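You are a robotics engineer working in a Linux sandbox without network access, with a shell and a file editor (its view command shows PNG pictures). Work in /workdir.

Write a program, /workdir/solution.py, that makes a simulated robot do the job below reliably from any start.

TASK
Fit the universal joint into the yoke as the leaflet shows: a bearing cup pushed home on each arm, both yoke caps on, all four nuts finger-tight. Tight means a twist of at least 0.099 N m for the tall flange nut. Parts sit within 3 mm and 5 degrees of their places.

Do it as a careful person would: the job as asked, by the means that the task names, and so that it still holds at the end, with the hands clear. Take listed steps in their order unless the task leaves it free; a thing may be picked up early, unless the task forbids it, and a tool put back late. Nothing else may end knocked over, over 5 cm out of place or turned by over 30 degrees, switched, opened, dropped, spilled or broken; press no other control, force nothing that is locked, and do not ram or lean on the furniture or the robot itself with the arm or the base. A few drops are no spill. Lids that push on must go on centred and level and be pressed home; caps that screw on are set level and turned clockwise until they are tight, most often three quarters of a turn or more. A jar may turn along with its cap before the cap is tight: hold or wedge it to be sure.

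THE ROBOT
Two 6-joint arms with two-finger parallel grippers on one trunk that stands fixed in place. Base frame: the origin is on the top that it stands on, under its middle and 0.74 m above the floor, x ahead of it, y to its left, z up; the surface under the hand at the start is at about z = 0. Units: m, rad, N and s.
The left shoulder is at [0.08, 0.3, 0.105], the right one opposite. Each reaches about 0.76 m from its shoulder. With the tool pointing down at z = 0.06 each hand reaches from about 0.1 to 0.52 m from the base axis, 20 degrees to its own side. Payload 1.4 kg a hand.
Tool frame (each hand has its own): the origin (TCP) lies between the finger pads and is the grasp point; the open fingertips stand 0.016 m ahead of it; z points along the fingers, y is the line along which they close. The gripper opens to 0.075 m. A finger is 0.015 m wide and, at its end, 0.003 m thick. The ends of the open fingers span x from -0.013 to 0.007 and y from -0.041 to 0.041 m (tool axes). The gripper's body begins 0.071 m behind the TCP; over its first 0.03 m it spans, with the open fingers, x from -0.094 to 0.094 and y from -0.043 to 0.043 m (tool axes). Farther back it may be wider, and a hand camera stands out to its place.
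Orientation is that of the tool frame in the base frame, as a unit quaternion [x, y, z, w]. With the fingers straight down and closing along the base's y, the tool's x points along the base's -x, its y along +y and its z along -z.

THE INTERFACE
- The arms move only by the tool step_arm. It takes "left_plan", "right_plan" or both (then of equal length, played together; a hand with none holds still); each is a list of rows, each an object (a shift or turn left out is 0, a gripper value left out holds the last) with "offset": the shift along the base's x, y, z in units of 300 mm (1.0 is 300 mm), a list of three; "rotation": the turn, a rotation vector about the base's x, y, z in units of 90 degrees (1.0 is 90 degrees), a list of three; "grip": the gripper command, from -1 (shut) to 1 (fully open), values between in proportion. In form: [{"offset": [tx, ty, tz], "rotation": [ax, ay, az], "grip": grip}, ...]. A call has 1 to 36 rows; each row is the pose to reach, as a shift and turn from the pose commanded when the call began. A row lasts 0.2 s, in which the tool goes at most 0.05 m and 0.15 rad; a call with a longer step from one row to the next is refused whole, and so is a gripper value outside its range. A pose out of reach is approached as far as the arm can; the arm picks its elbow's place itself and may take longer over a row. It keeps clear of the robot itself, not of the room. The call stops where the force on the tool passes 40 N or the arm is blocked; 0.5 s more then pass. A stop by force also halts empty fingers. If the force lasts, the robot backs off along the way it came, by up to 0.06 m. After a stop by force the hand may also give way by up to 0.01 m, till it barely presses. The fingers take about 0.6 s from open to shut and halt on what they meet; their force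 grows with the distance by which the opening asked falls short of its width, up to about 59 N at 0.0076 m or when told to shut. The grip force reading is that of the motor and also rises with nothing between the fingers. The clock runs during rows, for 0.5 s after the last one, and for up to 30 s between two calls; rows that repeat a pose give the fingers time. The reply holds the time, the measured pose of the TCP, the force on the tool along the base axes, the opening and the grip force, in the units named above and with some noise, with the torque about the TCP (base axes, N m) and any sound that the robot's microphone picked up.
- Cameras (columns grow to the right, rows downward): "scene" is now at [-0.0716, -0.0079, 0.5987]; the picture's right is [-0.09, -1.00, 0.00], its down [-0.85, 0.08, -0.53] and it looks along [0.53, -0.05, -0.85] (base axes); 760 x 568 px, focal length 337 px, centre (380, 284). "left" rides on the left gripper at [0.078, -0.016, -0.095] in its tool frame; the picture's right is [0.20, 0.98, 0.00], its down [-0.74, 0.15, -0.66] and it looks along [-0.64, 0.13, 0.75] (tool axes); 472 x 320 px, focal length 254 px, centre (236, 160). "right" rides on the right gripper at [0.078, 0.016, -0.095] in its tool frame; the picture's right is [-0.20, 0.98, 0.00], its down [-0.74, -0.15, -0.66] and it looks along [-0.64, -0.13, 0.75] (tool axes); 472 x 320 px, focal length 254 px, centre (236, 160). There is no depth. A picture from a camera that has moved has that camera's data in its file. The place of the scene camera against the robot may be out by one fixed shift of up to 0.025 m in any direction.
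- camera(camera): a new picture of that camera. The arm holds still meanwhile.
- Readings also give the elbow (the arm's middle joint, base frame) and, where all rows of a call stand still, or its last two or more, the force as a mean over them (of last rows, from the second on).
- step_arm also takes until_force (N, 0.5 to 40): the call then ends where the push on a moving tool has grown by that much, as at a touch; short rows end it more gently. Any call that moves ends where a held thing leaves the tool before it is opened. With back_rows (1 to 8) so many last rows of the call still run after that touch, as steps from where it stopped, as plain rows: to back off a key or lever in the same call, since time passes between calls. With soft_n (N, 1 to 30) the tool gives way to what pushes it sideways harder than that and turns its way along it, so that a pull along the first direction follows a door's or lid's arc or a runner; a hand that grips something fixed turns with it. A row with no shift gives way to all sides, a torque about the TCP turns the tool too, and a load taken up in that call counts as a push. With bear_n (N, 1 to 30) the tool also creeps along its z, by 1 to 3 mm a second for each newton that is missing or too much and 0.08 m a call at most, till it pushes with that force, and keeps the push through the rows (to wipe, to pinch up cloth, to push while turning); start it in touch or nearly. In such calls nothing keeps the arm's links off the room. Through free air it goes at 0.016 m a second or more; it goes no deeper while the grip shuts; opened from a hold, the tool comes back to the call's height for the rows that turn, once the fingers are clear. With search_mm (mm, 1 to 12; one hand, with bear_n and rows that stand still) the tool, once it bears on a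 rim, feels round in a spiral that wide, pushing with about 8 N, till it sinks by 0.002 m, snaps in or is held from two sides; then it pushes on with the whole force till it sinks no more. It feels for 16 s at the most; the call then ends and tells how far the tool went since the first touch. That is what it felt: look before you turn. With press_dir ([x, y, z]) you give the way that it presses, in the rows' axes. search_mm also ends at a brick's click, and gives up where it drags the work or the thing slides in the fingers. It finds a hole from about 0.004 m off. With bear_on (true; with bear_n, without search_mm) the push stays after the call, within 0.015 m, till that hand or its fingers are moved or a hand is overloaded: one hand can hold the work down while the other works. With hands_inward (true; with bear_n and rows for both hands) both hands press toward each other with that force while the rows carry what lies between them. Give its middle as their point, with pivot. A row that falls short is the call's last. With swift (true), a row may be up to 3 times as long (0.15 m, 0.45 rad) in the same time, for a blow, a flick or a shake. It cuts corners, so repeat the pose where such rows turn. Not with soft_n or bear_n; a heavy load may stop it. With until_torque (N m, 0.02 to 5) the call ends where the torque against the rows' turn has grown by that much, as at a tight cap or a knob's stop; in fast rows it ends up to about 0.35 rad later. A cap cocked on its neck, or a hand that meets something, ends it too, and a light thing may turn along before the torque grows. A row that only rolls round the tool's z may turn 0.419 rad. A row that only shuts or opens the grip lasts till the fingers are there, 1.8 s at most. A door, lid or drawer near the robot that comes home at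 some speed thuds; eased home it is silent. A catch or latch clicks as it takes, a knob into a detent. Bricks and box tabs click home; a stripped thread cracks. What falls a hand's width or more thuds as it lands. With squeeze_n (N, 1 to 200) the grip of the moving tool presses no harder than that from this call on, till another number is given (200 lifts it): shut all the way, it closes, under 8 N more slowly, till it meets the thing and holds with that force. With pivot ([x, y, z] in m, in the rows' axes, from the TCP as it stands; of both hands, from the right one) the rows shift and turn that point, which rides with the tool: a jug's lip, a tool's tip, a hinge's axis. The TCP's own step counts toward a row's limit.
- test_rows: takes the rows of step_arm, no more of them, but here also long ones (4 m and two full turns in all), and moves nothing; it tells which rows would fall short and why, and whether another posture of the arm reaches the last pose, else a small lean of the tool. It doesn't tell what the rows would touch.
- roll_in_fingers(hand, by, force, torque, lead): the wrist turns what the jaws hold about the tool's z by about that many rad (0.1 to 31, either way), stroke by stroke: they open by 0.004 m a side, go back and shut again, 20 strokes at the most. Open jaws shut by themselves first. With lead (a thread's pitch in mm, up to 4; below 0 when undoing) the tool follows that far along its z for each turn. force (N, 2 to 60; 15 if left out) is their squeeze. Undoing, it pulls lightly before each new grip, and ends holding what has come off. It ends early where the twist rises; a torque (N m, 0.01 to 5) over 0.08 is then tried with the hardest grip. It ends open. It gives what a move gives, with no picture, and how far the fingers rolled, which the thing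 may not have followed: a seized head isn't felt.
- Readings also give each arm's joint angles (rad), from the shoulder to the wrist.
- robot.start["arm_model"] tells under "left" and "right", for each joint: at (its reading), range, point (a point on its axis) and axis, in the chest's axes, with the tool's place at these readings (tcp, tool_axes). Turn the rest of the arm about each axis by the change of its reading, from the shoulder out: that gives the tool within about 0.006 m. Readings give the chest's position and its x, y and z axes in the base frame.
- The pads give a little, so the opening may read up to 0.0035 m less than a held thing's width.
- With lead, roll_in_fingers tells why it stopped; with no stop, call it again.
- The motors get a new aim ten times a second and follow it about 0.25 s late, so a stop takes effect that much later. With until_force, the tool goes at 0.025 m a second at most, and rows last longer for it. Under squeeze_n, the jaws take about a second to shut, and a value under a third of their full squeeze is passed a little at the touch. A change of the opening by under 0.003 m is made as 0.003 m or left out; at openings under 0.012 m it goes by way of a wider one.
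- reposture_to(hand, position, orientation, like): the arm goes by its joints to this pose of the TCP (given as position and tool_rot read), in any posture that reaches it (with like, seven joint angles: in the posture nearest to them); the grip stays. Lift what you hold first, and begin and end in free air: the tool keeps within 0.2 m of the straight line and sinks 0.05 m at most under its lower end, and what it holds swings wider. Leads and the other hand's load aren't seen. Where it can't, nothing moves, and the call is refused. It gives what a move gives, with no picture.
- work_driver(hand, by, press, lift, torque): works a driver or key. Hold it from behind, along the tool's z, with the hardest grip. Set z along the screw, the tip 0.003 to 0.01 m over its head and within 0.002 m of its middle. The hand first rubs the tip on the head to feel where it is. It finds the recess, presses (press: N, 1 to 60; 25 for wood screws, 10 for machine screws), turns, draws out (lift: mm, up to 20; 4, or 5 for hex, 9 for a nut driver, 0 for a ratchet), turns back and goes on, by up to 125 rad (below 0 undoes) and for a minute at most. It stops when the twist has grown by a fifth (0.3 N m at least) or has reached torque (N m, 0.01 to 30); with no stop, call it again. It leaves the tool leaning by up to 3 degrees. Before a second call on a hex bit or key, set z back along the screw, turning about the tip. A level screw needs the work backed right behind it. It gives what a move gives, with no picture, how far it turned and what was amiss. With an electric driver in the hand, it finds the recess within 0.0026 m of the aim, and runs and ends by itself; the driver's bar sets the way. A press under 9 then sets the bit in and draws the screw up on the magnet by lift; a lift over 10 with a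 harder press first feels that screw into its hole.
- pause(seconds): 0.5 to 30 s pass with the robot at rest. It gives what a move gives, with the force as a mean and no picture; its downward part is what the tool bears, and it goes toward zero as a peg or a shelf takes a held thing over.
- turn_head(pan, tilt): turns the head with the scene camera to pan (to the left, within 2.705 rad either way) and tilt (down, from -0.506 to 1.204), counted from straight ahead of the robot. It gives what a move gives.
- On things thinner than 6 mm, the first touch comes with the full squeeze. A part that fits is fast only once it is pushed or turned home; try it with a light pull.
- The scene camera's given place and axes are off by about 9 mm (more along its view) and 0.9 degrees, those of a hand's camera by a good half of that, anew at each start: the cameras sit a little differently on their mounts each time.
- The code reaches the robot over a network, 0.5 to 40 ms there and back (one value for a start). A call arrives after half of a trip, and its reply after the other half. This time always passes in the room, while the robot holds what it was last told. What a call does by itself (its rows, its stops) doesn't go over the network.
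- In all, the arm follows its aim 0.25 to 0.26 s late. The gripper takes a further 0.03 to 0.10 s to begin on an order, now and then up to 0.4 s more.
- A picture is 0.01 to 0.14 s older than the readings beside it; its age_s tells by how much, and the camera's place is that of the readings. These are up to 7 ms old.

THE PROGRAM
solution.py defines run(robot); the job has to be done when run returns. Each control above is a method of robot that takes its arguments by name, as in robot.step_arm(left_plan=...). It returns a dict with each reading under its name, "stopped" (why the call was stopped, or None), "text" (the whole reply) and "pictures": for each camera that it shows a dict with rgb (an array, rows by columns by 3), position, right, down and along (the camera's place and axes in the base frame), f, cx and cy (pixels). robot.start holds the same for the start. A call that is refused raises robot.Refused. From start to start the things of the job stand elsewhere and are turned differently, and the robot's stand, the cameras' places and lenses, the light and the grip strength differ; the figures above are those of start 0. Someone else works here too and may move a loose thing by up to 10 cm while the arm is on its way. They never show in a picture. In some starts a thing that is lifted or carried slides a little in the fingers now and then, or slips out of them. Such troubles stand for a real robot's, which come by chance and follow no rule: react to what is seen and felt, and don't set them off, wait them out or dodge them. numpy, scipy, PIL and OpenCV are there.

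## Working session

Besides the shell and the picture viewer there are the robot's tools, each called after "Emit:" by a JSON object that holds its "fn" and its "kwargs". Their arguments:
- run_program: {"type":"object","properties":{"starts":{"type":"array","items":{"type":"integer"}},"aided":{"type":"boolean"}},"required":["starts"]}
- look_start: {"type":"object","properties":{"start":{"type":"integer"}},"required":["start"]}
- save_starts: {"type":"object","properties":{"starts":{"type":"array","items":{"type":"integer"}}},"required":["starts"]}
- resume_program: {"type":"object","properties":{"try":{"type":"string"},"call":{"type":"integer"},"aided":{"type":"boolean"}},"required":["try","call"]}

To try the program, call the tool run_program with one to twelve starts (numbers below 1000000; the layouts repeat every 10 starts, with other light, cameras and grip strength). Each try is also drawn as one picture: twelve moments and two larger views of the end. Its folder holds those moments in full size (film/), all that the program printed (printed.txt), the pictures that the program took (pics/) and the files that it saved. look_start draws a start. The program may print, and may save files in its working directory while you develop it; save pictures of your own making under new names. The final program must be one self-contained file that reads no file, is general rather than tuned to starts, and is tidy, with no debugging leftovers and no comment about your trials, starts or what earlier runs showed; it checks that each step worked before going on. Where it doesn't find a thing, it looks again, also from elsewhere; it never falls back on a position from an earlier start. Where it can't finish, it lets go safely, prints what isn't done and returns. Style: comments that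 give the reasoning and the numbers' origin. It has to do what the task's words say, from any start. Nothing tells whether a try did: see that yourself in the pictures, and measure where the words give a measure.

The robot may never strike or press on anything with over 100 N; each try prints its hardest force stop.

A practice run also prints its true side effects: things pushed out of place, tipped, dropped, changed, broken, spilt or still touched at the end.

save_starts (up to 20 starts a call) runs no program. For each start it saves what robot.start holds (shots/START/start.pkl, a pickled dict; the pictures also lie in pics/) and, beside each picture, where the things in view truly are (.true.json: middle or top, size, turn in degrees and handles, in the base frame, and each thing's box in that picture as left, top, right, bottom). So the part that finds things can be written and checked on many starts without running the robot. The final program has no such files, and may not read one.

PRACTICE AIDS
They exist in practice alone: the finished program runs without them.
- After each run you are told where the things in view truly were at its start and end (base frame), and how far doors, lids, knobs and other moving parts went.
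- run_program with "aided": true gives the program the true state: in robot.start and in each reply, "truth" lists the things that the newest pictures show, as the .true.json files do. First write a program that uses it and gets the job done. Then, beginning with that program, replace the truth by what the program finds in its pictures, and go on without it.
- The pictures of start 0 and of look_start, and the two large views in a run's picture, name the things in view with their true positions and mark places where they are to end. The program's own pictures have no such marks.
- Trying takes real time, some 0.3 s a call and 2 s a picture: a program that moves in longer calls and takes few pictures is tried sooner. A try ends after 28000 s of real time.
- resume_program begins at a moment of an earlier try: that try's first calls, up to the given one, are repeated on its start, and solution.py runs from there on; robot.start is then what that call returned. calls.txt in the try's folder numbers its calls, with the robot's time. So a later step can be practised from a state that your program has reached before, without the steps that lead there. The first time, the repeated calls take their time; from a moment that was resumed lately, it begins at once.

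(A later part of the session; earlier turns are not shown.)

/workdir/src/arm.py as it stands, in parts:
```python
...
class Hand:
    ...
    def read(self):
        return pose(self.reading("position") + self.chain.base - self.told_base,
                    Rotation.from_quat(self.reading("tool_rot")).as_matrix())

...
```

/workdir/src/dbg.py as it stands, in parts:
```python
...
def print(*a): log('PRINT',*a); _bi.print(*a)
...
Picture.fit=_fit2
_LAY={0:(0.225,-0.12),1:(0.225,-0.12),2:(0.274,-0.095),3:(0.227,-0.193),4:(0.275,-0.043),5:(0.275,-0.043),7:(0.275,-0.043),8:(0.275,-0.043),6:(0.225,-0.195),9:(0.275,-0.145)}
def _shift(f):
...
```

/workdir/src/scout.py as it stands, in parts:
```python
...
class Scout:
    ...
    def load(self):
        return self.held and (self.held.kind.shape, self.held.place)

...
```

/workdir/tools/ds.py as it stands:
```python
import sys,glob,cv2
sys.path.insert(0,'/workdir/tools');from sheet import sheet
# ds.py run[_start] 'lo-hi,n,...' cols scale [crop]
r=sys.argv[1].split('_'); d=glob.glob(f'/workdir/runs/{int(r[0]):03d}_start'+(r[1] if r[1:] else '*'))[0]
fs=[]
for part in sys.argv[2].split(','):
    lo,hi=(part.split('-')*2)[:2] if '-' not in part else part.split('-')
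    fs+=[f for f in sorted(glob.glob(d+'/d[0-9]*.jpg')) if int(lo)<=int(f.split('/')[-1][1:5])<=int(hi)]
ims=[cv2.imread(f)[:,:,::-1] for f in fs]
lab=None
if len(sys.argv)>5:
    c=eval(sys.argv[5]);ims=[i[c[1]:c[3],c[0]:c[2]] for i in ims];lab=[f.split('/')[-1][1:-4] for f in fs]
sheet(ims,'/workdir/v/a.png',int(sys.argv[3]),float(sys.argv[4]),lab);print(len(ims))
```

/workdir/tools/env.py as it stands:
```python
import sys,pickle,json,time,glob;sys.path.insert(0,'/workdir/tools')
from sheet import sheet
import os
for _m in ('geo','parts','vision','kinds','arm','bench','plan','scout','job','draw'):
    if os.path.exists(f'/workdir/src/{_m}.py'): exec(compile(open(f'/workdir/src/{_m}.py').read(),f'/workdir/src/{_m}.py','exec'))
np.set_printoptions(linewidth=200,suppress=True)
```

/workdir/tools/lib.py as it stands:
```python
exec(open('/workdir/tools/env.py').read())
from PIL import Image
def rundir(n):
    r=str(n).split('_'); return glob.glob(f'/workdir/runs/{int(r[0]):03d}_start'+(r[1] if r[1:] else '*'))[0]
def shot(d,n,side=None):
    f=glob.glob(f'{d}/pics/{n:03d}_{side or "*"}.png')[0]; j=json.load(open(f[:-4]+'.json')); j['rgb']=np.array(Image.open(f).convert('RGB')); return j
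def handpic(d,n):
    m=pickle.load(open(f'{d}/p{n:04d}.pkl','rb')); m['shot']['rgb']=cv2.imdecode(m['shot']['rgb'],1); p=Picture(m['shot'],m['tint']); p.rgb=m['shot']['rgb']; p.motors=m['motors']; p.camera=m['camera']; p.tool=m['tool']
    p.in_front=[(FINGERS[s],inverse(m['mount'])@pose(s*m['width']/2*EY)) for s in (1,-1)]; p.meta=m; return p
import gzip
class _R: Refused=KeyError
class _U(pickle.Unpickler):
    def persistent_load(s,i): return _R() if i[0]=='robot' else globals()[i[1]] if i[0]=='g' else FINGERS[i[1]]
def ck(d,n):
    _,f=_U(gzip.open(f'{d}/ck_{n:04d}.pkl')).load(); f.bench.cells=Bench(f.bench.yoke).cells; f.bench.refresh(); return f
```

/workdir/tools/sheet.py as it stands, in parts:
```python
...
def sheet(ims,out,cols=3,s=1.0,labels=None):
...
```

View /workdir/v/a.png

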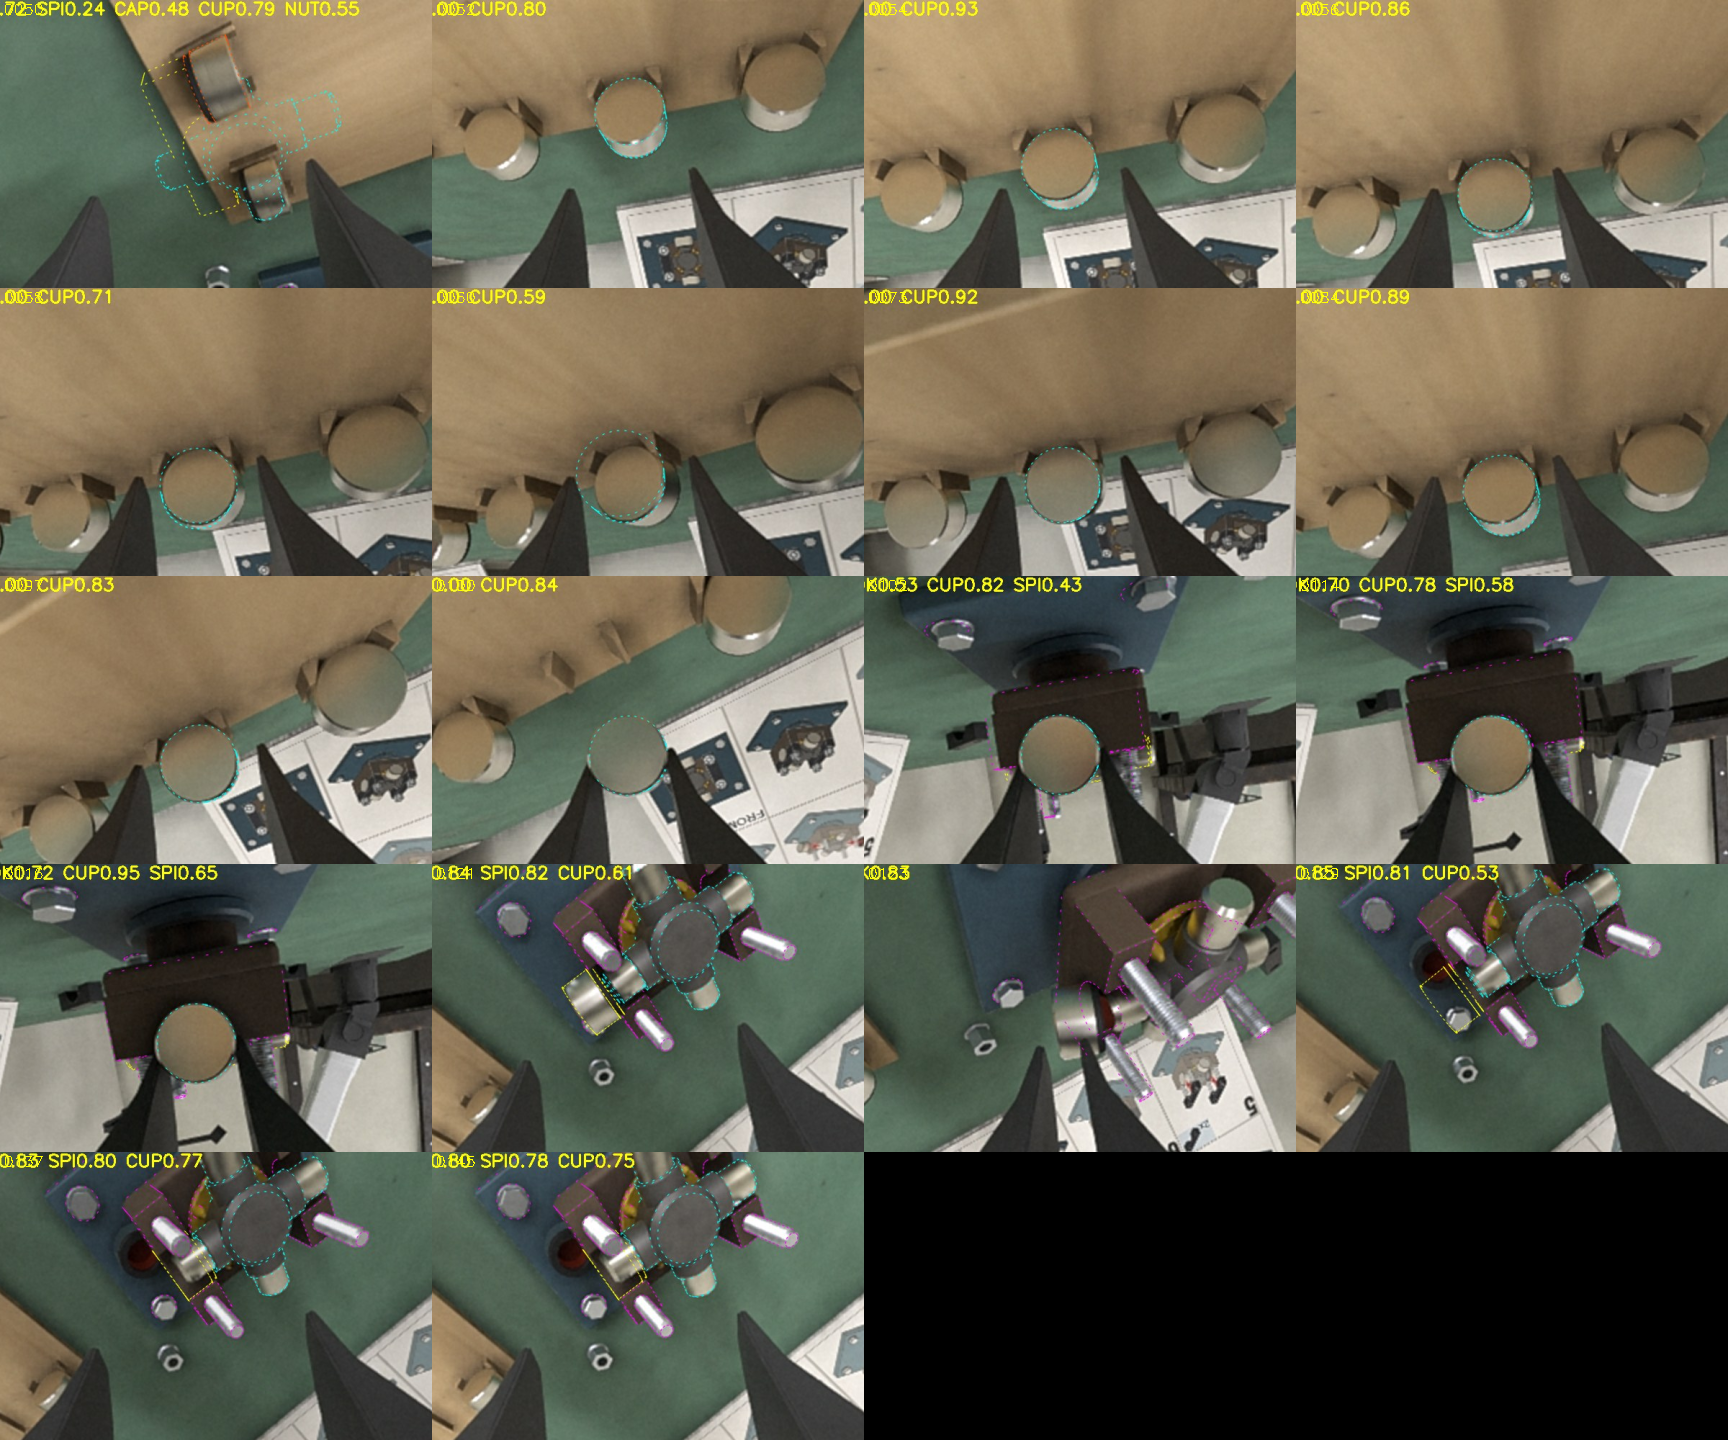

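```bash
cd /workdir; grep -v "^\[[0-9]*\]       fit" runs/031_start4/log.txt | sed -e 's/ F=.*//' -e 's/<<run_path>.Match object at 0x[0-9a-f]*>//' -e 's/ ([0-9.]*s)//' | cut -c1-190 | awk -F'[][]' '$2>=40 && $2<=260' | grep -v "relocate\|glide\|visit\|take_in\|find cup"
```

```text
[41]    watch ->  held[8.2 0.0 18.0 -54.1 -130.1 20.2] in yoke[-0.9 -0.9 67.0 -0.2 0.5 90.2] truth [1 -3 -0] y-180.0 t0
[43]    open_to 0.0401 ->  at[276.2 -34.3 88.7 51.8 129.2 -21.1] w=40.2 g=0.0
[44] > finish the spider t=73.1 real=65
[44] > check the spider t=73.1 real=65
[45]    travel ->  left miss[-1.0 1.1 0.4 -0.5 0.1 0.5] q=[-66 1 107 38 -13 12]
[46]    measure ->  0.80 n230 in yoke[0.1 -1.0 66.7 0.1 0.3 0.1] truth [1 -3 -1] y-180.0 t0
[46] > pick the cup of the first saddle t=75.7 real=69
[47]    travel ->  left miss[0.4 0.5 -1.2 0.1 -0.4 -0.8] q=[-54 12 105 63 -0 7]
[48]    identify  [224.3 89.8 8.0] -> cap[222.0 94.0 9.5 0.0 0.0 -1.1] truth [2 -3 1] y173.0 t0 
[48] > calibrate right t=79.5 real=74
[48] > park t=79.5 real=74
[49]    travel ->  left miss[3.0 0.8 1.0 -0.4 0.1 0.0] q=[1 26 76 82 -3 2]
[50]    travel ->  right miss[-0.8 -0.5 0.5 -0.2 0.4 -0.3] q=[46 -24 120 55 -7 -12]
[51]    calibrate -> [0.0] 
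[52]    travel ->  right miss[1.0 0.8 -2.1 -0.0 -0.4 -0.0] q=[9 -13 114 72 -42 -14]
[53]    calibrate -> [0.3 0.3] 
[54]    travel ->  right miss[-0.7 -1.3 0.7 -0.3 0.2 0.5] q=[98 -34 134 59 44 80]
[55]    calibrate -> [0.5 0.4 0.7] 
[56]    travel ->  right miss[1.9 0.1 2.2 -0.0 -0.0 -0.8] q=[69 -49 146 39 22 69]
[57]    calibrate -> [0.6 0.6 0.9 1.1] 
[58]    travel ->  right miss[-2.4 2.0 -1.2 0.8 0.6 0.1] q=[76 -22 123 55 27 16]
[59]    calibrate -> [0.6 0.7 0.8 1.1 0.2] 
[60]    travel ->  right miss[1.5 -2.1 -0.2 -0.5 -0.7 0.3] q=[60 -25 121 55 10 16]
[61]    calibrate -> [0.5 0.8 1.0 1.0 0.3 1.0] 
[61] < calibrate errors [0.6 -0.2 0.2 -0.7 0.7 -1.0 0.0 -1.1 1.8 1.0 0.0 0.0] base [3.7 10.3 0.0] true [2.3 10.9 0.0] mount [-3.4 0.5 2.2 -0.2 0.1 -0.3] 0.97
[62]    travel ->  right miss[0.7 0.9 0.6 0.0 -0.4 -0.4] q=[10 -4 126 63 14 -69]
[63]    identify  [274.5 -352.8 8.0] -> nut[281.1 -362.6 15.9 68.4 -70.6 -70.6] truth [-137 -73 -9] y-141.0 t0 
[63] > rescan [277.3 -32.1 0.0] t=108.9 real=100
[66]    travel ->  right miss[-0.9 -0.2 -0.9 -0.3 0.1 0.4] q=[33 -2 125 64 14 -66]
[67]    identify  [281.9 -263.0 8.0] -> cup[266.5 -248.7 21.3 0.0 0.0 0.6] truth [-1 3 1] y-90.0 t90 
[67]    pick cup[266.5 -248.7 21.3 0.0 0.0 0.6] truth [-1 3 1] y-90.0 t90 -> Choice(2.3 right w=0.027 short=None grasp[-14.0 0.0 9.2 0.0 140.0 0.0]) 
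[68]     step_arm None ["right hand out of reach, approached as far as the arm can: row 15 (row 15: the arm would meet the robot's body; short by 0.003 m and 0.157 rad)"]
[68] PRINT Working on the cup of the first saddle: out of reach.
[68] > pick the cup of the first saddle t=119.9 real=112
[68]    pick cup[266.5 -248.7 21.3 0.0 0.0 0.6] truth [-1 3 1] y-90.0 t90 -> Choice(3.1 right w=0.027 short=None grasp[-13.7 0.0 10.8 0.0 130.0 0.0]) 
[69]     step_arm None ["right hand out of reach, approached as far as the arm can: row 1 (row 1: the arm would meet the robot's body; short by 0.003 m and 0.07 rad)"]
[69] PRINT Working on the cup of the first saddle: out of reach.
[69] > pick the cup of the first saddle t=122.3 real=115
[69]    pick cup[266.5 -248.7 21.3 0.0 0.0 0.6] truth [-1 3 1] y-90.0 t90 -> Choice(4.0 right w=0.027 short=None grasp[-15.6 0.0 9.2 0.0 150.0 0.0]) 
[70]     step_arm None ["right hand out of reach, approached as far as the arm can: row 1 (row 1: the arm would meet the robot's body; short by 0.002 m and 0.087 rad)"]
[70] PRINT Working on the cup of the first saddle: out of reach.
[70] > pick the cup of the first saddle t=124.7 real=119
[70]    pick cup[266.5 -248.7 21.3 0.0 0.0 0.6] truth [-1 3 1] y-90.0 t90 -> Choice(5.1 right w=0.027 short=None grasp[-13.7 2.8 10.4 -7.9 129.1 -17.0]) 
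[71]     step_arm None ["right hand out of reach, approached as far as the arm can: row 1 (row 1: the arm would meet the robot's body; short by 0.01 m and 0.105 rad)"]
[71] PRINT Working on the cup of the first saddle: out of reach.
[71] > pick the cup of the first saddle t=129.2 real=125
[71]    pick cup[266.5 -248.7 21.3 0.0 0.0 0.6] truth [-1 3 1] y-90.0 t90 -> Choice(5.3 right w=0.027 short=None grasp[1.7 0.0 13.0 -0.0 -170.0 -0.0]) 
[72]    travel ->  right miss[1.7 -0.2 -0.0 -0.5 -0.6 -0.1] q=[9 6 113 70 -1 8]
[82]    open_to 0 ->  at[268.0 -246.7 33.5 0.7 -169.3 0.1] w=26.1 g=30.4
[84]    watch ->  held[-0.6 -0.3 13.4 0.1 171.4 -0.0] in yoke[214.7 -15.0 53.4 -1.6 1.6 89.4] truth [-1 1 2] y-90.0 t90
[84] > put the cup of the first saddle t=145.1 real=140
[84]    pick cup[364.0 -280.0 13.5 0.0 0.0 60.0] truth [-99 -21 8] y-90.0 t90 -> Choice(1.7 right w=0.027 short=None grasp[-14.0 0.0 9.2 0.0 140.0 0.0]) 
[84]    put right [1.4 0.3 13.4 -0.1 -171.4 0.0] 0.0271 -> Choice(4.5 right w=None short=None  place[364.0 -280.0 13.5 0.0 0.0 60.0]) 
[84] > put_down right [364.0 -280.0 13.5 0.0 0.0 60.0] t=145.1 real=141
[85]    travel ->  right miss[-1.1 -0.3 0.8 0.2 0.1 -0.4] q=[12 19 99 68 6 -48]
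[86]    watch ->  held[-0.9 -0.4 13.7 0.1 171.3 -0.0] in yoke[249.6 80.9 49.0 0.4 0.2 148.5] truth [-3 -1 1] y-31.0 t92
[89]    open_to 0.0411 ->  at[365.5 -278.9 26.4 85.9 -149.2 6.3] w=41.0 g=0.0
[90] > pick the cup of the first saddle t=154.0 real=149
[90]    pick cup[365.5 -280.4 13.5 0.0 0.0 59.9] truth [-4 2 1] y-31.0 t90 -> Choice(1.7 right w=0.027 short=None grasp[-14.0 0.0 9.2 0.0 140.0 0.0]) 
[91]    travel ->  right miss[-1.6 -0.4 0.2 -0.0 0.5 -0.4] q=[-14 -2 125 44 -38 -69]
[97]    open_to 0 ->  at[358.2 -287.4 21.6 -70.0 124.8 25.5] w=25.4 g=31.1
[99]    watch ->  held[-5.2 -0.3 15.9 -1.2 -140.5 0.4] in yoke[243.5 84.4 45.4 0.7 -0.3 148.5] truth [-4 -3 1] y-33.0 t90
[99] > put the cup of the first saddle t=164.1 real=158
[99]    put right [-14.2 0.5 9.0 1.2 140.5 -0.4] 0.0264 -> Choice(1.3 right w=None short=0.009000000000000001  place[0.0 0.0 0.0 0.0 0.0 0.0]) 
[99] > insert the cup of the first saddle right Choice(1.3 right w=None short=0.009000000000000001  place[0.0 0.0 0.0 0.0 0.0 0.0]) t=164.1 real=158
[100]    travel ->  right miss[-0.3 -1.7 0.8 -0.1 -0.2 0.2] q=[27 -11 129 41 -34 -57]
[101]    watch ->  held[-4.4 -0.2 15.0 -0.2 -140.2 0.0] in yoke[63.4 -1.0 67.2 -0.5 -0.3 179.4] truth [-0 -4 -0] y-1.0 t89
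[103]    watch ->  held[-4.5 0.1 15.3 1.6 -142.0 -0.6] in yoke[55.7 -2.3 66.0 2.1 0.1 178.5] truth [0 -3 -0] y0.0 t89
[105]    watch ->  held[-4.5 0.1 15.3 2.3 -141.9 -0.8] in yoke[50.3 0.8 67.3 0.7 -0.3 179.0] truth [0 -4 1] y1.0 t88
[107]    watch ->  held[-4.5 0.1 15.3 2.3 -142.0 -0.8] in yoke[53.2 0.5 66.7 0.1 -0.2 179.9] truth [-1 -2 0] y2.0 t88
[109]    watch ->  held[-4.4 0.0 15.1 2.7 -142.2 -1.0] in yoke[47.6 -2.1 64.0 -1.8 0.4 179.8] truth [0 -3 -0] y3.0 t86
[111]    watch ->  held[-4.8 -0.0 15.5 2.3 -142.4 -0.8] in yoke[56.4 -1.8 64.9 0.3 -0.4 -179.9] truth [-1 -3 0] y3.0 t87
[113]    watch ->  held[-4.6 -0.0 15.5 2.9 -141.7 -1.0] in yoke[56.5 -1.2 65.9 -1.1 0.3 179.9] truth [-2 -2 0] y3.0 t87
[115]    watch ->  held[-4.4 0.0 15.3 3.0 -141.9 -1.1] in yoke[52.7 -0.9 66.0 -0.0 0.8 -179.7] truth [-0 -3 0] y3.0 t88
[117]    watch ->  held[-4.4 0.0 15.2 2.6 -142.1 -0.9] in yoke[52.6 0.1 66.1 -0.6 -0.1 -180.0] truth [-1 -2 -0] y3.0 t88
[119]    watch ->  held[-4.4 0.0 15.3 2.7 -141.7 -1.0] in yoke[51.2 -0.3 65.3 0.1 -0.1 -179.9] truth [-1 -4 1] y3.0 t88
[121]    watch ->  held[-4.5 -0.0 15.3 2.8 -141.7 -1.0] in yoke[46.9 -1.8 64.7 -2.1 0.4 179.7] truth [-0 -4 0] y3.0 t86
[123]    watch ->  held[-4.5 -0.0 15.3 2.8 -141.8 -1.0] in yoke[57.2 0.6 66.8 -0.4 -0.1 179.6] truth [-1 -3 0] y2.0 t87
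[125]    watch ->  held[-4.6 -0.0 15.5 2.6 -141.7 -0.9] in yoke[55.6 -0.5 65.6 -0.0 0.3 180.0] truth [-2 -3 0] y3.0 t88
[127]    watch ->  held[-4.5 0.0 15.4 2.3 -141.8 -0.8] in yoke[53.1 -1.6 66.2 -0.3 -0.3 -179.3] truth [-0 -4 -0] y3.0 t88
[129]    watch ->  held[-4.5 0.0 15.3 2.3 -142.0 -0.8] in yoke[51.4 1.1 64.7 -0.3 0.1 -179.6] truth [-0 -4 0] y3.0 t88
[131]    watch ->  held[-4.5 0.0 15.4 2.6 -141.5 -0.9] in yoke[52.4 1.7 65.7 -0.5 0.1 179.7] truth [-1 -3 0] y2.0 t88
[133]    watch ->  held[-4.5 -0.0 15.3 2.8 -141.6 -1.0] in yoke[47.4 -0.7 64.8 -1.8 -0.2 179.3] truth [-0 -4 0] y2.0 t87
[135]    watch ->  held[-4.5 0.1 15.3 2.2 -142.1 -0.8] in yoke[56.6 1.2 67.5 0.5 -0.7 179.5] truth [-1 -2 1] y2.0 t88
[137]    watch ->  held[-4.5 0.0 15.4 2.5 -141.9 -0.9] in yoke[55.6 0.1 66.8 0.3 -0.1 -179.9] truth [-0 -3 0] y2.0 t88
[139]    watch ->  held[-4.5 0.0 15.3 2.6 -141.9 -0.9] in yoke[53.1 -1.2 66.3 0.2 -0.2 -179.7] truth [0 -4 1] y3.0 t87
[141]    watch ->  held[-4.5 0.0 15.3 2.7 -142.1 -1.0] in yoke[52.7 0.1 67.2 0.2 0.3 180.0] truth [-1 -3 -0] y3.0 t88
[143]    watch ->  held[-4.4 -0.0 15.2 3.0 -142.0 -1.1] in yoke[47.0 -1.9 64.3 -1.9 0.5 179.2] truth [-0 -4 -0] y2.0 t86
[145]    watch ->  held[-4.5 -0.0 15.3 3.0 -141.8 -1.1] in yoke[55.6 0.8 66.3 0.2 -0.6 179.5] truth [-2 -2 1] y2.0 t88
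[147]    watch ->  held[-4.5 -0.0 15.4 3.0 -141.9 -1.1] in yoke[55.5 -1.7 66.8 -0.2 -0.2 -179.8] truth [-0 -4 0] y3.0 t88
[149]    watch ->  held[-4.7 -0.1 15.6 3.0 -141.9 -1.1] in yoke[53.3 -1.8 66.8 -0.1 -0.2 -179.6] truth [-0 -4 0] y3.0 t88
[151]    watch ->  held[-4.5 -0.1 15.4 3.2 -141.7 -1.2] in yoke[47.2 -2.8 64.8 -2.6 0.4 179.4] truth [-0 -4 0] y3.0 t86
[153]    watch ->  held[-4.6 -0.1 15.5 3.3 -141.7 -1.2] in yoke[56.7 1.0 66.0 0.2 0.1 179.4] truth [-1 -2 -0] y3.0 t88
[153] PRINT Working on the cup of the first saddle: the cup of the first saddle does not go in.
[153] > put the cup of the first saddle t=204.9 real=212
[153]    put right [-13.2 -0.5 9.3 -3.3 141.7 1.2] 0.0264 -> Choice(2.9 right w=None short=0.009000000000000001  place[0.0 0.0 0.0 0.0 0.0 0.0]) 
[153] > insert the cup of the first saddle right Choice(2.9 right w=None short=0.009000000000000001  place[0.0 0.0 0.0 0.0 0.0 0.0]) t=204.9 real=212
[154]    travel ->  right miss[-1.5 0.7 0.1 -0.3 0.1 0.0] q=[28 -9 127 44 -34 -60]
[155]    watch ->  held[-5.0 -0.1 15.9 2.7 -141.6 -1.0] in yoke[59.2 -1.9 66.2 0.6 -0.2 -179.5] truth [-1 -4 1] y3.0 t88
[157]    watch ->  held[-4.8 -0.1 15.6 2.8 -142.1 -1.0] in yoke[57.4 -0.6 66.7 -1.1 -0.1 -179.6] truth [-1 -4 0] y3.0 t88
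[159]    watch ->  held[-4.5 0.1 15.4 2.4 -141.7 -0.9] in yoke[51.3 -1.3 65.8 0.7 0.1 -179.8] truth [-1 -4 0] y3.0 t87
[161]    watch ->  held[-4.5 0.0 15.3 2.7 -141.9 -1.0] in yoke[52.2 0.2 66.3 -0.1 0.0 179.8] truth [-1 -3 -0] y3.0 t88
[163]    watch ->  held[-4.4 0.0 15.3 2.7 -141.9 -1.0] in yoke[43.0 -0.8 66.1 0.2 0.5 179.8] truth [-0 -4 -0] y2.0 t88
[165]    open_to 0.0324 ->  at[276.1 -88.5 75.6 -108.6 103.5 38.2] w=32.4 g=0.1
[166] > finish the cup of the first saddle t=217.0 real=225
[166] > check the cup of the first saddle t=217.0 real=225
[167]    travel ->  right miss[-0.6 1.6 1.8 0.6 -0.5 0.3] q=[30 -6 110 59 -13 52]
[168]    measure ->  0.71 n89 in yoke[47.5 -0.8 66.2 0.5 -0.0 178.4] truth [-0 -0 -1] y-2.0 t98
[168] > push the cup of the first saddle 8 t=221.2 real=229
[169]    travel ->  right miss[-1.8 -0.3 1.7 0.0 0.5 0.0] q=[14 1 125 46 -34 46]
[173]    press ->  miss[3.3 5.8 2.5 1.5 -0.3 0.1] at[286.3 -81.2 78.6 -40.3 -157.5 -51.7] w=0.0 g=41.9
[174] > finish the cup of the first saddle t=231.1 real=236
[174] > check the cup of the first saddle t=231.1 real=236
[175]    travel ->  right miss[-0.8 1.5 -1.1 -0.0 -0.4 0.6] q=[22 -6 115 59 -22 67]
[176]    measure ->  0.75 n67 in yoke[32.6 -1.1 66.3 -0.4 0.0 179.9] truth [-11 -124 -44] y-90.0 t90
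[176] > pick the cup of the second saddle t=233.8 real=240
[177]    travel ->  right miss[1.4 -2.3 2.1 -0.2 -0.1 0.0] q=[13 -5 122 63 0 73]
[178]    identify  [287.1 -216.5 8.0] -> cup[266.0 -191.7 21.3 0.0 0.0 -0.6] truth [-1 3 1] y-90.0 t90 
[178]    pick cup[266.0 -191.7 21.3 0.0 0.0 -0.6] truth [-1 3 1] y-90.0 t90 -> Choice(2.6 left w=0.027 short=None grasp[-13.7 2.8 10.4 -7.9 129.1 -17.0]) 
[178] > park t=237.6 real=245
[179]    travel ->  right miss[-1.9 0.8 -1.0 -0.1 -0.3 -0.9] q=[1 23 75 81 1 1]
[180]    travel ->  left miss[-1.1 2.1 2.4 0.1 -0.0 0.1] q=[-79 38 76 39 -46 -74]
[184]     step_arm None ["left hand out of reach, approached as far as the arm can: row 1 (row 1: the arm would meet the robot's body; short by 0.008 m and 0.035 rad)"]
[185]     step_arm None ['left hand out of reach, approached as far as the arm can: row 2 (row 2: the arm would meet the other arm; short by 0.006 m and 0.0 rad)']
[185] PRINT Working on the cup of the second saddle: the fingers met something.
[185] > pick the cup of the second saddle t=254.4 real=260
[185]    pick cup[264.3 -189.7 21.3 0.0 0.0 7.3] truth [1 1 1] y-90.0 t90 -> Choice(3.9 left w=0.027 short=None grasp[-11.7 3.1 11.5 -6.7 139.0 -18.3]) 
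[186]     step_arm None ['left hand out of reach, approached as far as the arm can: row 1 (row 1: the arm would meet the other arm; short by 0.011 m and 0.122 rad)']
[186] PRINT Working on the cup of the second saddle: out of reach.
[186] > pick the cup of the second saddle t=256.6 real=263
[186]    pick cup[264.3 -189.7 21.3 0.0 0.0 7.3] truth [1 1 1] y-90.0 t90 -> Choice(4.8 right w=0.027 short=None grasp[-4.6 0.0 10.6 0.0 160.0 0.0]) 
[186] > park t=256.6 real=265
[187]    travel ->  left miss[-1.3 -2.4 -4.0 0.6 0.1 -0.0] q=[0 25 78 80 -3 1]
[188]    travel ->  right miss[-2.0 0.2 -1.7 -0.3 0.3 0.3] q=[29 -19 134 47 7 20]
[198]    open_to 0 ->  at[264.3 -188.5 31.3 -0.2 159.9 -0.4] w=26.1 g=32.5
[200]    watch ->  held[0.6 -0.1 11.7 -0.9 -158.9 0.6] in yoke[155.1 -11.6 54.8 -0.5 1.0 89.7] truth [-2 0 1] y-90.0 t90
[200] > put the cup of the second saddle t=280.1 real=285
[200]    pick cup[364.0 -136.0 13.5 0.0 0.0 0.0] truth [63 -77 -1] y144.0 t90 -> Choice(1.8 left w=0.027 short=None grasp[-17.1 0.0 7.4 0.0 140.0 0.0]) 
[200]    put right [-3.7 0.2 11.1 0.9 158.9 -0.6] 0.0271 -> Choice(4.5 right w=None short=None  place[364.0 -136.0 13.5 0.0 0.0 0.0]) 
[200] > put_down right [364.0 -136.0 13.5 0.0 0.0 0.0] t=280.1 real=285
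[201]    travel ->  right miss[-2.5 -2.4 -0.5 0.0 0.3 0.2] q=[29 6 113 43 10 28]
[202]    watch ->  held[0.5 -0.2 11.8 -0.2 -159.0 0.5] in yoke[107.9 82.2 47.9 -0.1 0.2 88.6] truth [-3 1 0] y-91.0 t90
[205]    open_to 0.0411 ->  at[359.6 -134.3 24.8 0.7 158.9 -0.0] w=41.0 g=0.0
[206] > pick the cup of the second saddle t=288.9 real=293
[206]    pick cup[363.4 -134.8 13.5 0.0 0.0 -0.3] truth [-2 4 1] y-91.0 t90 -> Choice(1.8 left w=0.027 short=None grasp[-17.1 0.0 7.4 0.0 140.0 0.0]) 
[206] > park t=288.9 real=293
[207]    travel ->  right miss[-0.9 -0.9 0.7 -0.3 -0.5 -0.3] q=[1 23 74 81 1 -0]
[208]    travel ->  left miss[-4.1 1.9 0.2 0.1 0.4 -0.4] q=[-65 45 61 54 -35 -58]
[209] > pick the cup of the second saddle t=298.5 real=300
[209]    pick cup[364.8 -125.4 13.5 0.0 0.0 1.3] truth [-3 -6 1] y-91.0 t90 -> Choice(1.7 left w=0.027 short=None grasp[-14.0 0.0 9.2 0.0 140.0 0.0]) 
[210]    travel ->  left miss[-1.1 -0.8 -2.3 0.3 0.2 -0.6] q=[-64 45 61 54 -35 -58]
[220]    open_to 0 ->  at[357.5 -124.9 24.1 -11.0 140.0 3.3] w=25.4 g=30.9
[222]    watch ->  held[1.6 -0.5 14.0 8.4 -138.1 -2.4] in yoke[92.4 85.1 44.4 -1.6 2.0 91.0] truth [-5 -5 1] y-82.0 t90
[222] > put the cup of the second saddle t=310.2 real=312
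[222]    pick cup[364.0 -136.0 13.5 -0.0 -0.0 -90.0] truth [-5 8 32] y-82.0 t90 -> Choice(1.7 right w=0.027 short=None grasp[-7.6 0.0 13.0 179.3 -0.0 -15.7]) 
[222]    put left [-8.2 -0.4 11.6 -8.4 138.1 2.4] 0.0264 -> Choice(5.4 left w=None short=None  place[364.0 -136.0 13.5 -11.8 11.8 -89.4]) 
[222] > put_down left [364.0 -136.0 13.5 -11.8 11.8 -89.4] t=310.2 real=313
[223]     step_arm stopped in row 17 (left hand): the held thing left the tool; the commanded pose is now the measured one ['stopped in row 17 (left hand): the held thing left the tool; the 
[223] PRINT Working on the cup of the second saddle: stopped in row 17 (left hand): the held thing left the tool; the commanded pose is now the measured one.
[223] > put the cup of the second saddle t=316.4 real=320
[223]    pick cup[364.0 -136.0 13.5 -0.0 -0.0 -90.0] truth [-28 19 1] y75.0 t90 -> Choice(1.7 right w=0.027 short=None grasp[-7.6 0.0 13.0 179.3 -0.0 -15.7]) 
[223]    pick cup[76.0 -136.0 13.5 -0.0 -0.0 -120.0] truth [189 -164 8] y-90.0 t90 -> Choice(1.7 right w=0.027 short=None grasp[-7.6 0.0 13.0 179.3 -0.0 -15.7]) 
[223]    put left [-8.2 -0.4 11.6 -8.4 138.1 2.4] 0.0010 -> Choice(4.4 left w=None short=None  place[76.0 -136.0 13.5 -0.0 -0.0 -120.0]) 
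[223] > put_down left [76.0 -136.0 13.5 -0.0 -0.0 -120.0] t=316.4 real=324
[224]    travel ->  left miss[-0.3 -1.6 -0.4 0.5 0.0 0.8] q=[-83 15 109 19 20 23]
[225] PRINT Working on the cup of the second saddle: the cup has slipped out of the fingers.
[225] > pick the cup of the second saddle t=324.3 real=330
[225] > park t=324.3 real=330
[226]    travel ->  left miss[1.0 1.7 0.3 -0.4 -0.5 -0.9] q=[1 25 77 81 -2 3]
[227]    travel ->  right miss[-0.6 -0.4 -0.2 -0.0 0.5 -0.4] q=[18 4 114 63 -0 -22]
[228]    identify  [295.4 -241.0 8.0] ->  
[229]    travel ->  right miss[0.0 0.3 -1.0 -0.8 -0.5 0.5] q=[14 -5 130 46 -23 58]
[230]    identify  [272.8 -105.9 8.0] ->  
[230] > rescan [79.4 -130.3 0.0] t=338.6 real=344
[233]    travel ->  right miss[-1.8 -0.7 -2.7 0.5 0.6 -0.1] q=[54 -22 140 43 -6 75]
[234]    identify  [168.0 -40.0 8.0] -> nut[162.9 -41.1 6.5 0.0 0.0 21.2] truth [0 -0 0] y172.0 t0 
[235]    travel ->  right miss[1.1 1.5 3.7 -0.1 0.3 0.3] q=[18 -0 121 40 -4 78]
[236]    identify  [346.8 -116.5 8.0] -> cup[337.6 -119.7 13.3 0.0 0.0 -14.8] truth [-1 1 1] y75.0 t90 
[236]    pick cup[337.6 -119.7 13.3 0.0 0.0 -14.8] truth [-1 1 1] y75.0 t90 -> Choice(2.8 left w=0.027 short=None grasp[-11.7 -3.1 11.5 6.7 139.0 18.3]) 
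[236] > park t=351.3 real=359
[237]    travel ->  right miss[0.6 -0.4 -1.4 0.7 -0.6 -0.4] q=[0 24 74 80 -0 -0]
[238]    travel ->  left miss[-2.4 -0.6 -0.4 0.3 0.4 -0.2] q=[-68 45 60 58 -39 -42]
[248]    open_to 0 ->  at[330.9 -113.8 22.1 -2.0 139.6 22.1] w=25.4 g=32.7
[248] PRINT Working on the cup of the second saddle: a straight move is out of reach.
[248] > put the cup of the second saddle t=371.7 real=376
[248]    pick cup[28.0 -136.0 13.5 -0.0 -0.0 -120.0] truth [237 -164 8] y-90.0 t90 -> Choice(1.7 right w=0.027 short=None grasp[-7.6 0.0 13.0 179.3 -0.0 -15.7]) 
[248]    put left [-7.8 -1.6 9.7 16.2 137.5 15.2] 0.0264 -> Choice(4.6 left w=None short=None  place[28.0 -136.0 13.5 -9.1 15.7 -119.2]) 
[248] > put_down left [28.0 -136.0 13.5 -9.1 15.7 -119.2] t=371.7 real=379
[249]    travel ->  left miss[1.0 3.3 -1.1 0.9 -0.1 0.5] q=[-87 16 108 22 25 32]
[250]    watch ->  held[-0.5 0.3 12.4 -17.3 -135.9 -14.5] in yoke[96.6 -250.4 48.2 -14.2 6.4 -29.4] truth [-6 5 -3] y-53.0 t94
[253]    open_to 0.0404 ->  at[32.8 -130.9 22.9 135.6 64.5 -55.3] w=40.6 g=0.0
[254] > pick the cup of the second saddle t=387.7 real=393
[254]    pick cup[26.6 -140.1 13.5 -0.0 -0.0 -120.5] truth [-5 3 -0] y-41.0 t90 -> Choice(1.7 right w=0.027 short=None grasp[-7.6 0.0 13.0 179.3 -0.0 -15.7]) 
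[254] > park t=387.7 real=394
[255]    travel ->  left miss[-0.2 0.3 -0.1 -0.5 -0.5 -0.5] q=[1 24 78 80 -2 2]
[256]    travel ->  right miss[0.7 -0.8 2.3 -0.6 -0.2 0.4] q=[99 -24 136 60 6 38]
```

```bash
cd /workdir; python3 -c "
import json,glob
for t in json.load(open(glob.glob('shots/9/pics/*scene*.true.json')[0]))['things']: print(t)
" | cut -c1-250; python3 tools/ds.py 31_9 '123' 1 1.2
```

```text
{'name': 'new joint spider', 'centre': [0.357, -0.038, 0.012], 'size': [0.077, 0.077, 0.024], 'yaw': 80.0, 'tilt': 0, 'foot_top_z': [0.0, 0.024], 'box': [284, 262, 326, 298]}
{'name': 'bearing cup', 'centre': [0.305, -0.289, 0.022], 'size': [0.027, 0.027, 0.017], 'yaw': -86.0, 'tilt': 90, 'foot_top_z': [0.008, 0.035], 'box': [426, 247, 442, 263]}
{'name': 'bearing cup', 'centre': [0.309, -0.345, 0.022], 'size': [0.027, 0.027, 0.017], 'yaw': -86.0, 'tilt': 90, 'foot_top_z': [0.008, 0.035], 'box': [450, 237, 465, 252]}
{'name': 'bearing cup', 'centre': [0.314, -0.401, 0.022], 'size': [0.027, 0.027, 0.017], 'yaw': -86.0, 'tilt': 90, 'foot_top_z': [0.008, 0.035], 'box': [473, 227, 488, 242]}
{'name': 'yoke cap', 'centre': [0.409, 0.051, 0.01], 'size': [0.066, 0.016, 0.019], 'yaw': 40.0, 'tilt': 0, 'foot_top_z': [0.0, 0.019], 'box': [237, 263, 271, 286]}
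{'name': 'yoke cap', 'centre': [0.182, 0.176, 0.01], 'size': [0.066, 0.016, 0.019], 'yaw': 135.0, 'tilt': 0, 'foot_top_z': [0.0, 0.019], 'box': [187, 387, 225, 432]}
{'name': 'tall flange nut', 'centre': [0.199, -0.201, 0.007], 'size': [0.016, 0.016, 0.013], 'yaw': -51.0, 'tilt': 0, 'foot_top_z': [0.0, 0.013], 'box': [411, 313, 420, 324]}
{'name': 'tall flange nut', 'centre': [0.132, -0.164, 0.007], 'size': [0.016, 0.016, 0.013], 'yaw': 67.0, 'tilt': 0, 'foot_top_z': [0.0, 0.013], 'box': [409, 352, 418, 364]}
{'name': 'tall flange nut', 'centre': [0.352, -0.221, 0.007], 'size': [0.016, 0.016, 0.013], 'yaw': -88.0, 'tilt': 0, 'foot_top_z': [0.0, 0.013], 'box': [389, 249, 396, 258]}
{'name': 'joint parts board', 'centre': [0.28, -0.376, 0.008], 'size': [0.216, 0.116, 0.015], 'yaw': -86.0, 'tilt': 0, 'foot_top_z': [0.0, 0.015], 'box': [416, 220, 499, 300]}
{'name': 'universal joint leaflet', 'centre': [0.589, -0.161, 0.133], 'size': [0.42, 0.193, 0.265], 'yaw': -83.0, 'tilt': 0, 'foot_top_z': [0.0, 0.265], 'box': [180, 34, 426, 252]}
{'name': 'scrap tray', 'centre': [0.275, -0.61, 0.015], 'size': [0.13, 0.1, 0.03], 'yaw': -90.0, 'tilt': 0, 'foot_top_z': [0.0, 0.03], 'box': [554, 192, 617, 248]}
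1
```

View /workdir/v/a.png

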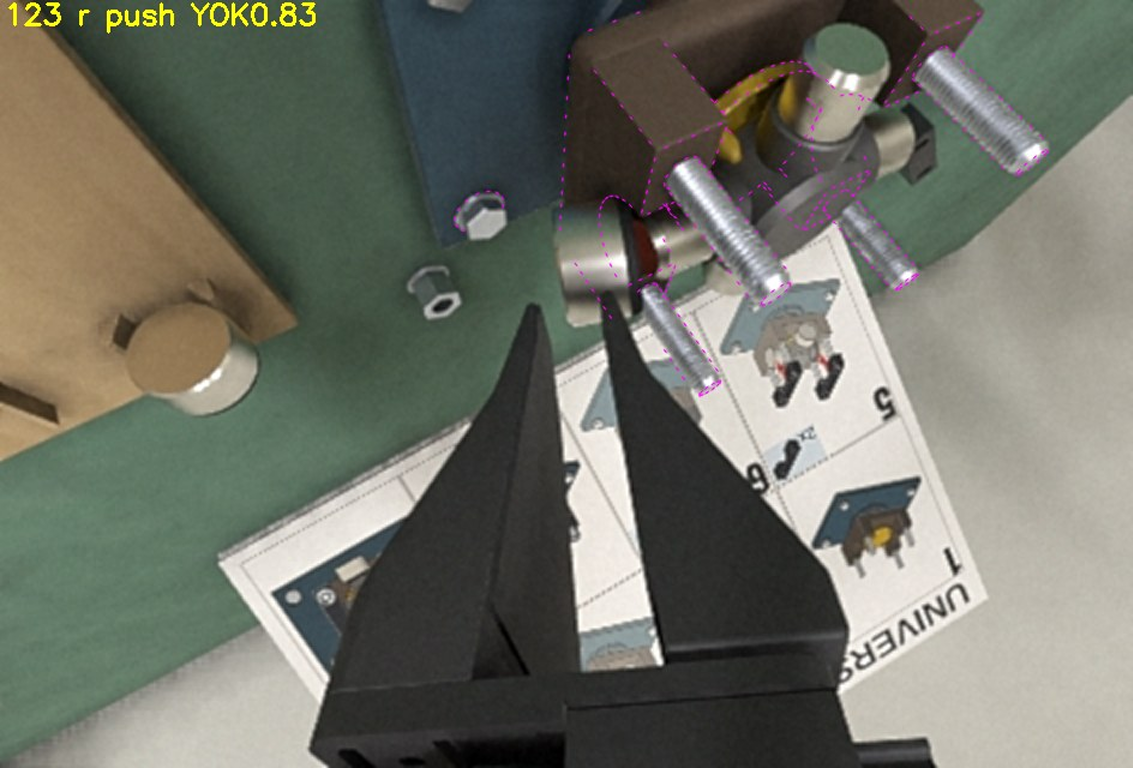

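```bash
cd /workdir; sed -i 's/4:(0.275,-0.043),5:(0.275,-0.043),7:(0.275,-0.043),8:(0.275,-0.043)/4:(0.275,-0.045),5:(0.275,-0.045),7:(0.275,-0.045),8:(0.275,-0.045)/' src/dbg.py
cat > tools/raw.py <<'E'
exec(open('/workdir/tools/lib.py').read())
# raw.py 'run:n,n;run:n' cols scale crop
ims=[];lab=[];c=eval(sys.argv[4])
for part in sys.argv[1].split(';'):
    r,ns=part.split(':'); d=rundir(r)
    for n in eval('['+ns+']'):
        p=handpic(d,n); ims.append(cv2.resize(p.rgb[c[1]:c[3],c[0]:c[2]],None,fx=float(sys.argv[3]),fy=float(sys.argv[3]),interpolation=cv2.INTER_CUBIC)); lab.append(f'{r}:{n}')
sheet(ims,'/workdir/v/a.png',int(sys.argv[2]),1,lab)
E
python3 tools/raw.py '31_4:84,92,96,99,117,163;31_9:52,56,114,157,160,84' 4 4.2 '(185,70,285,170)'
```

```text
(no output)
```

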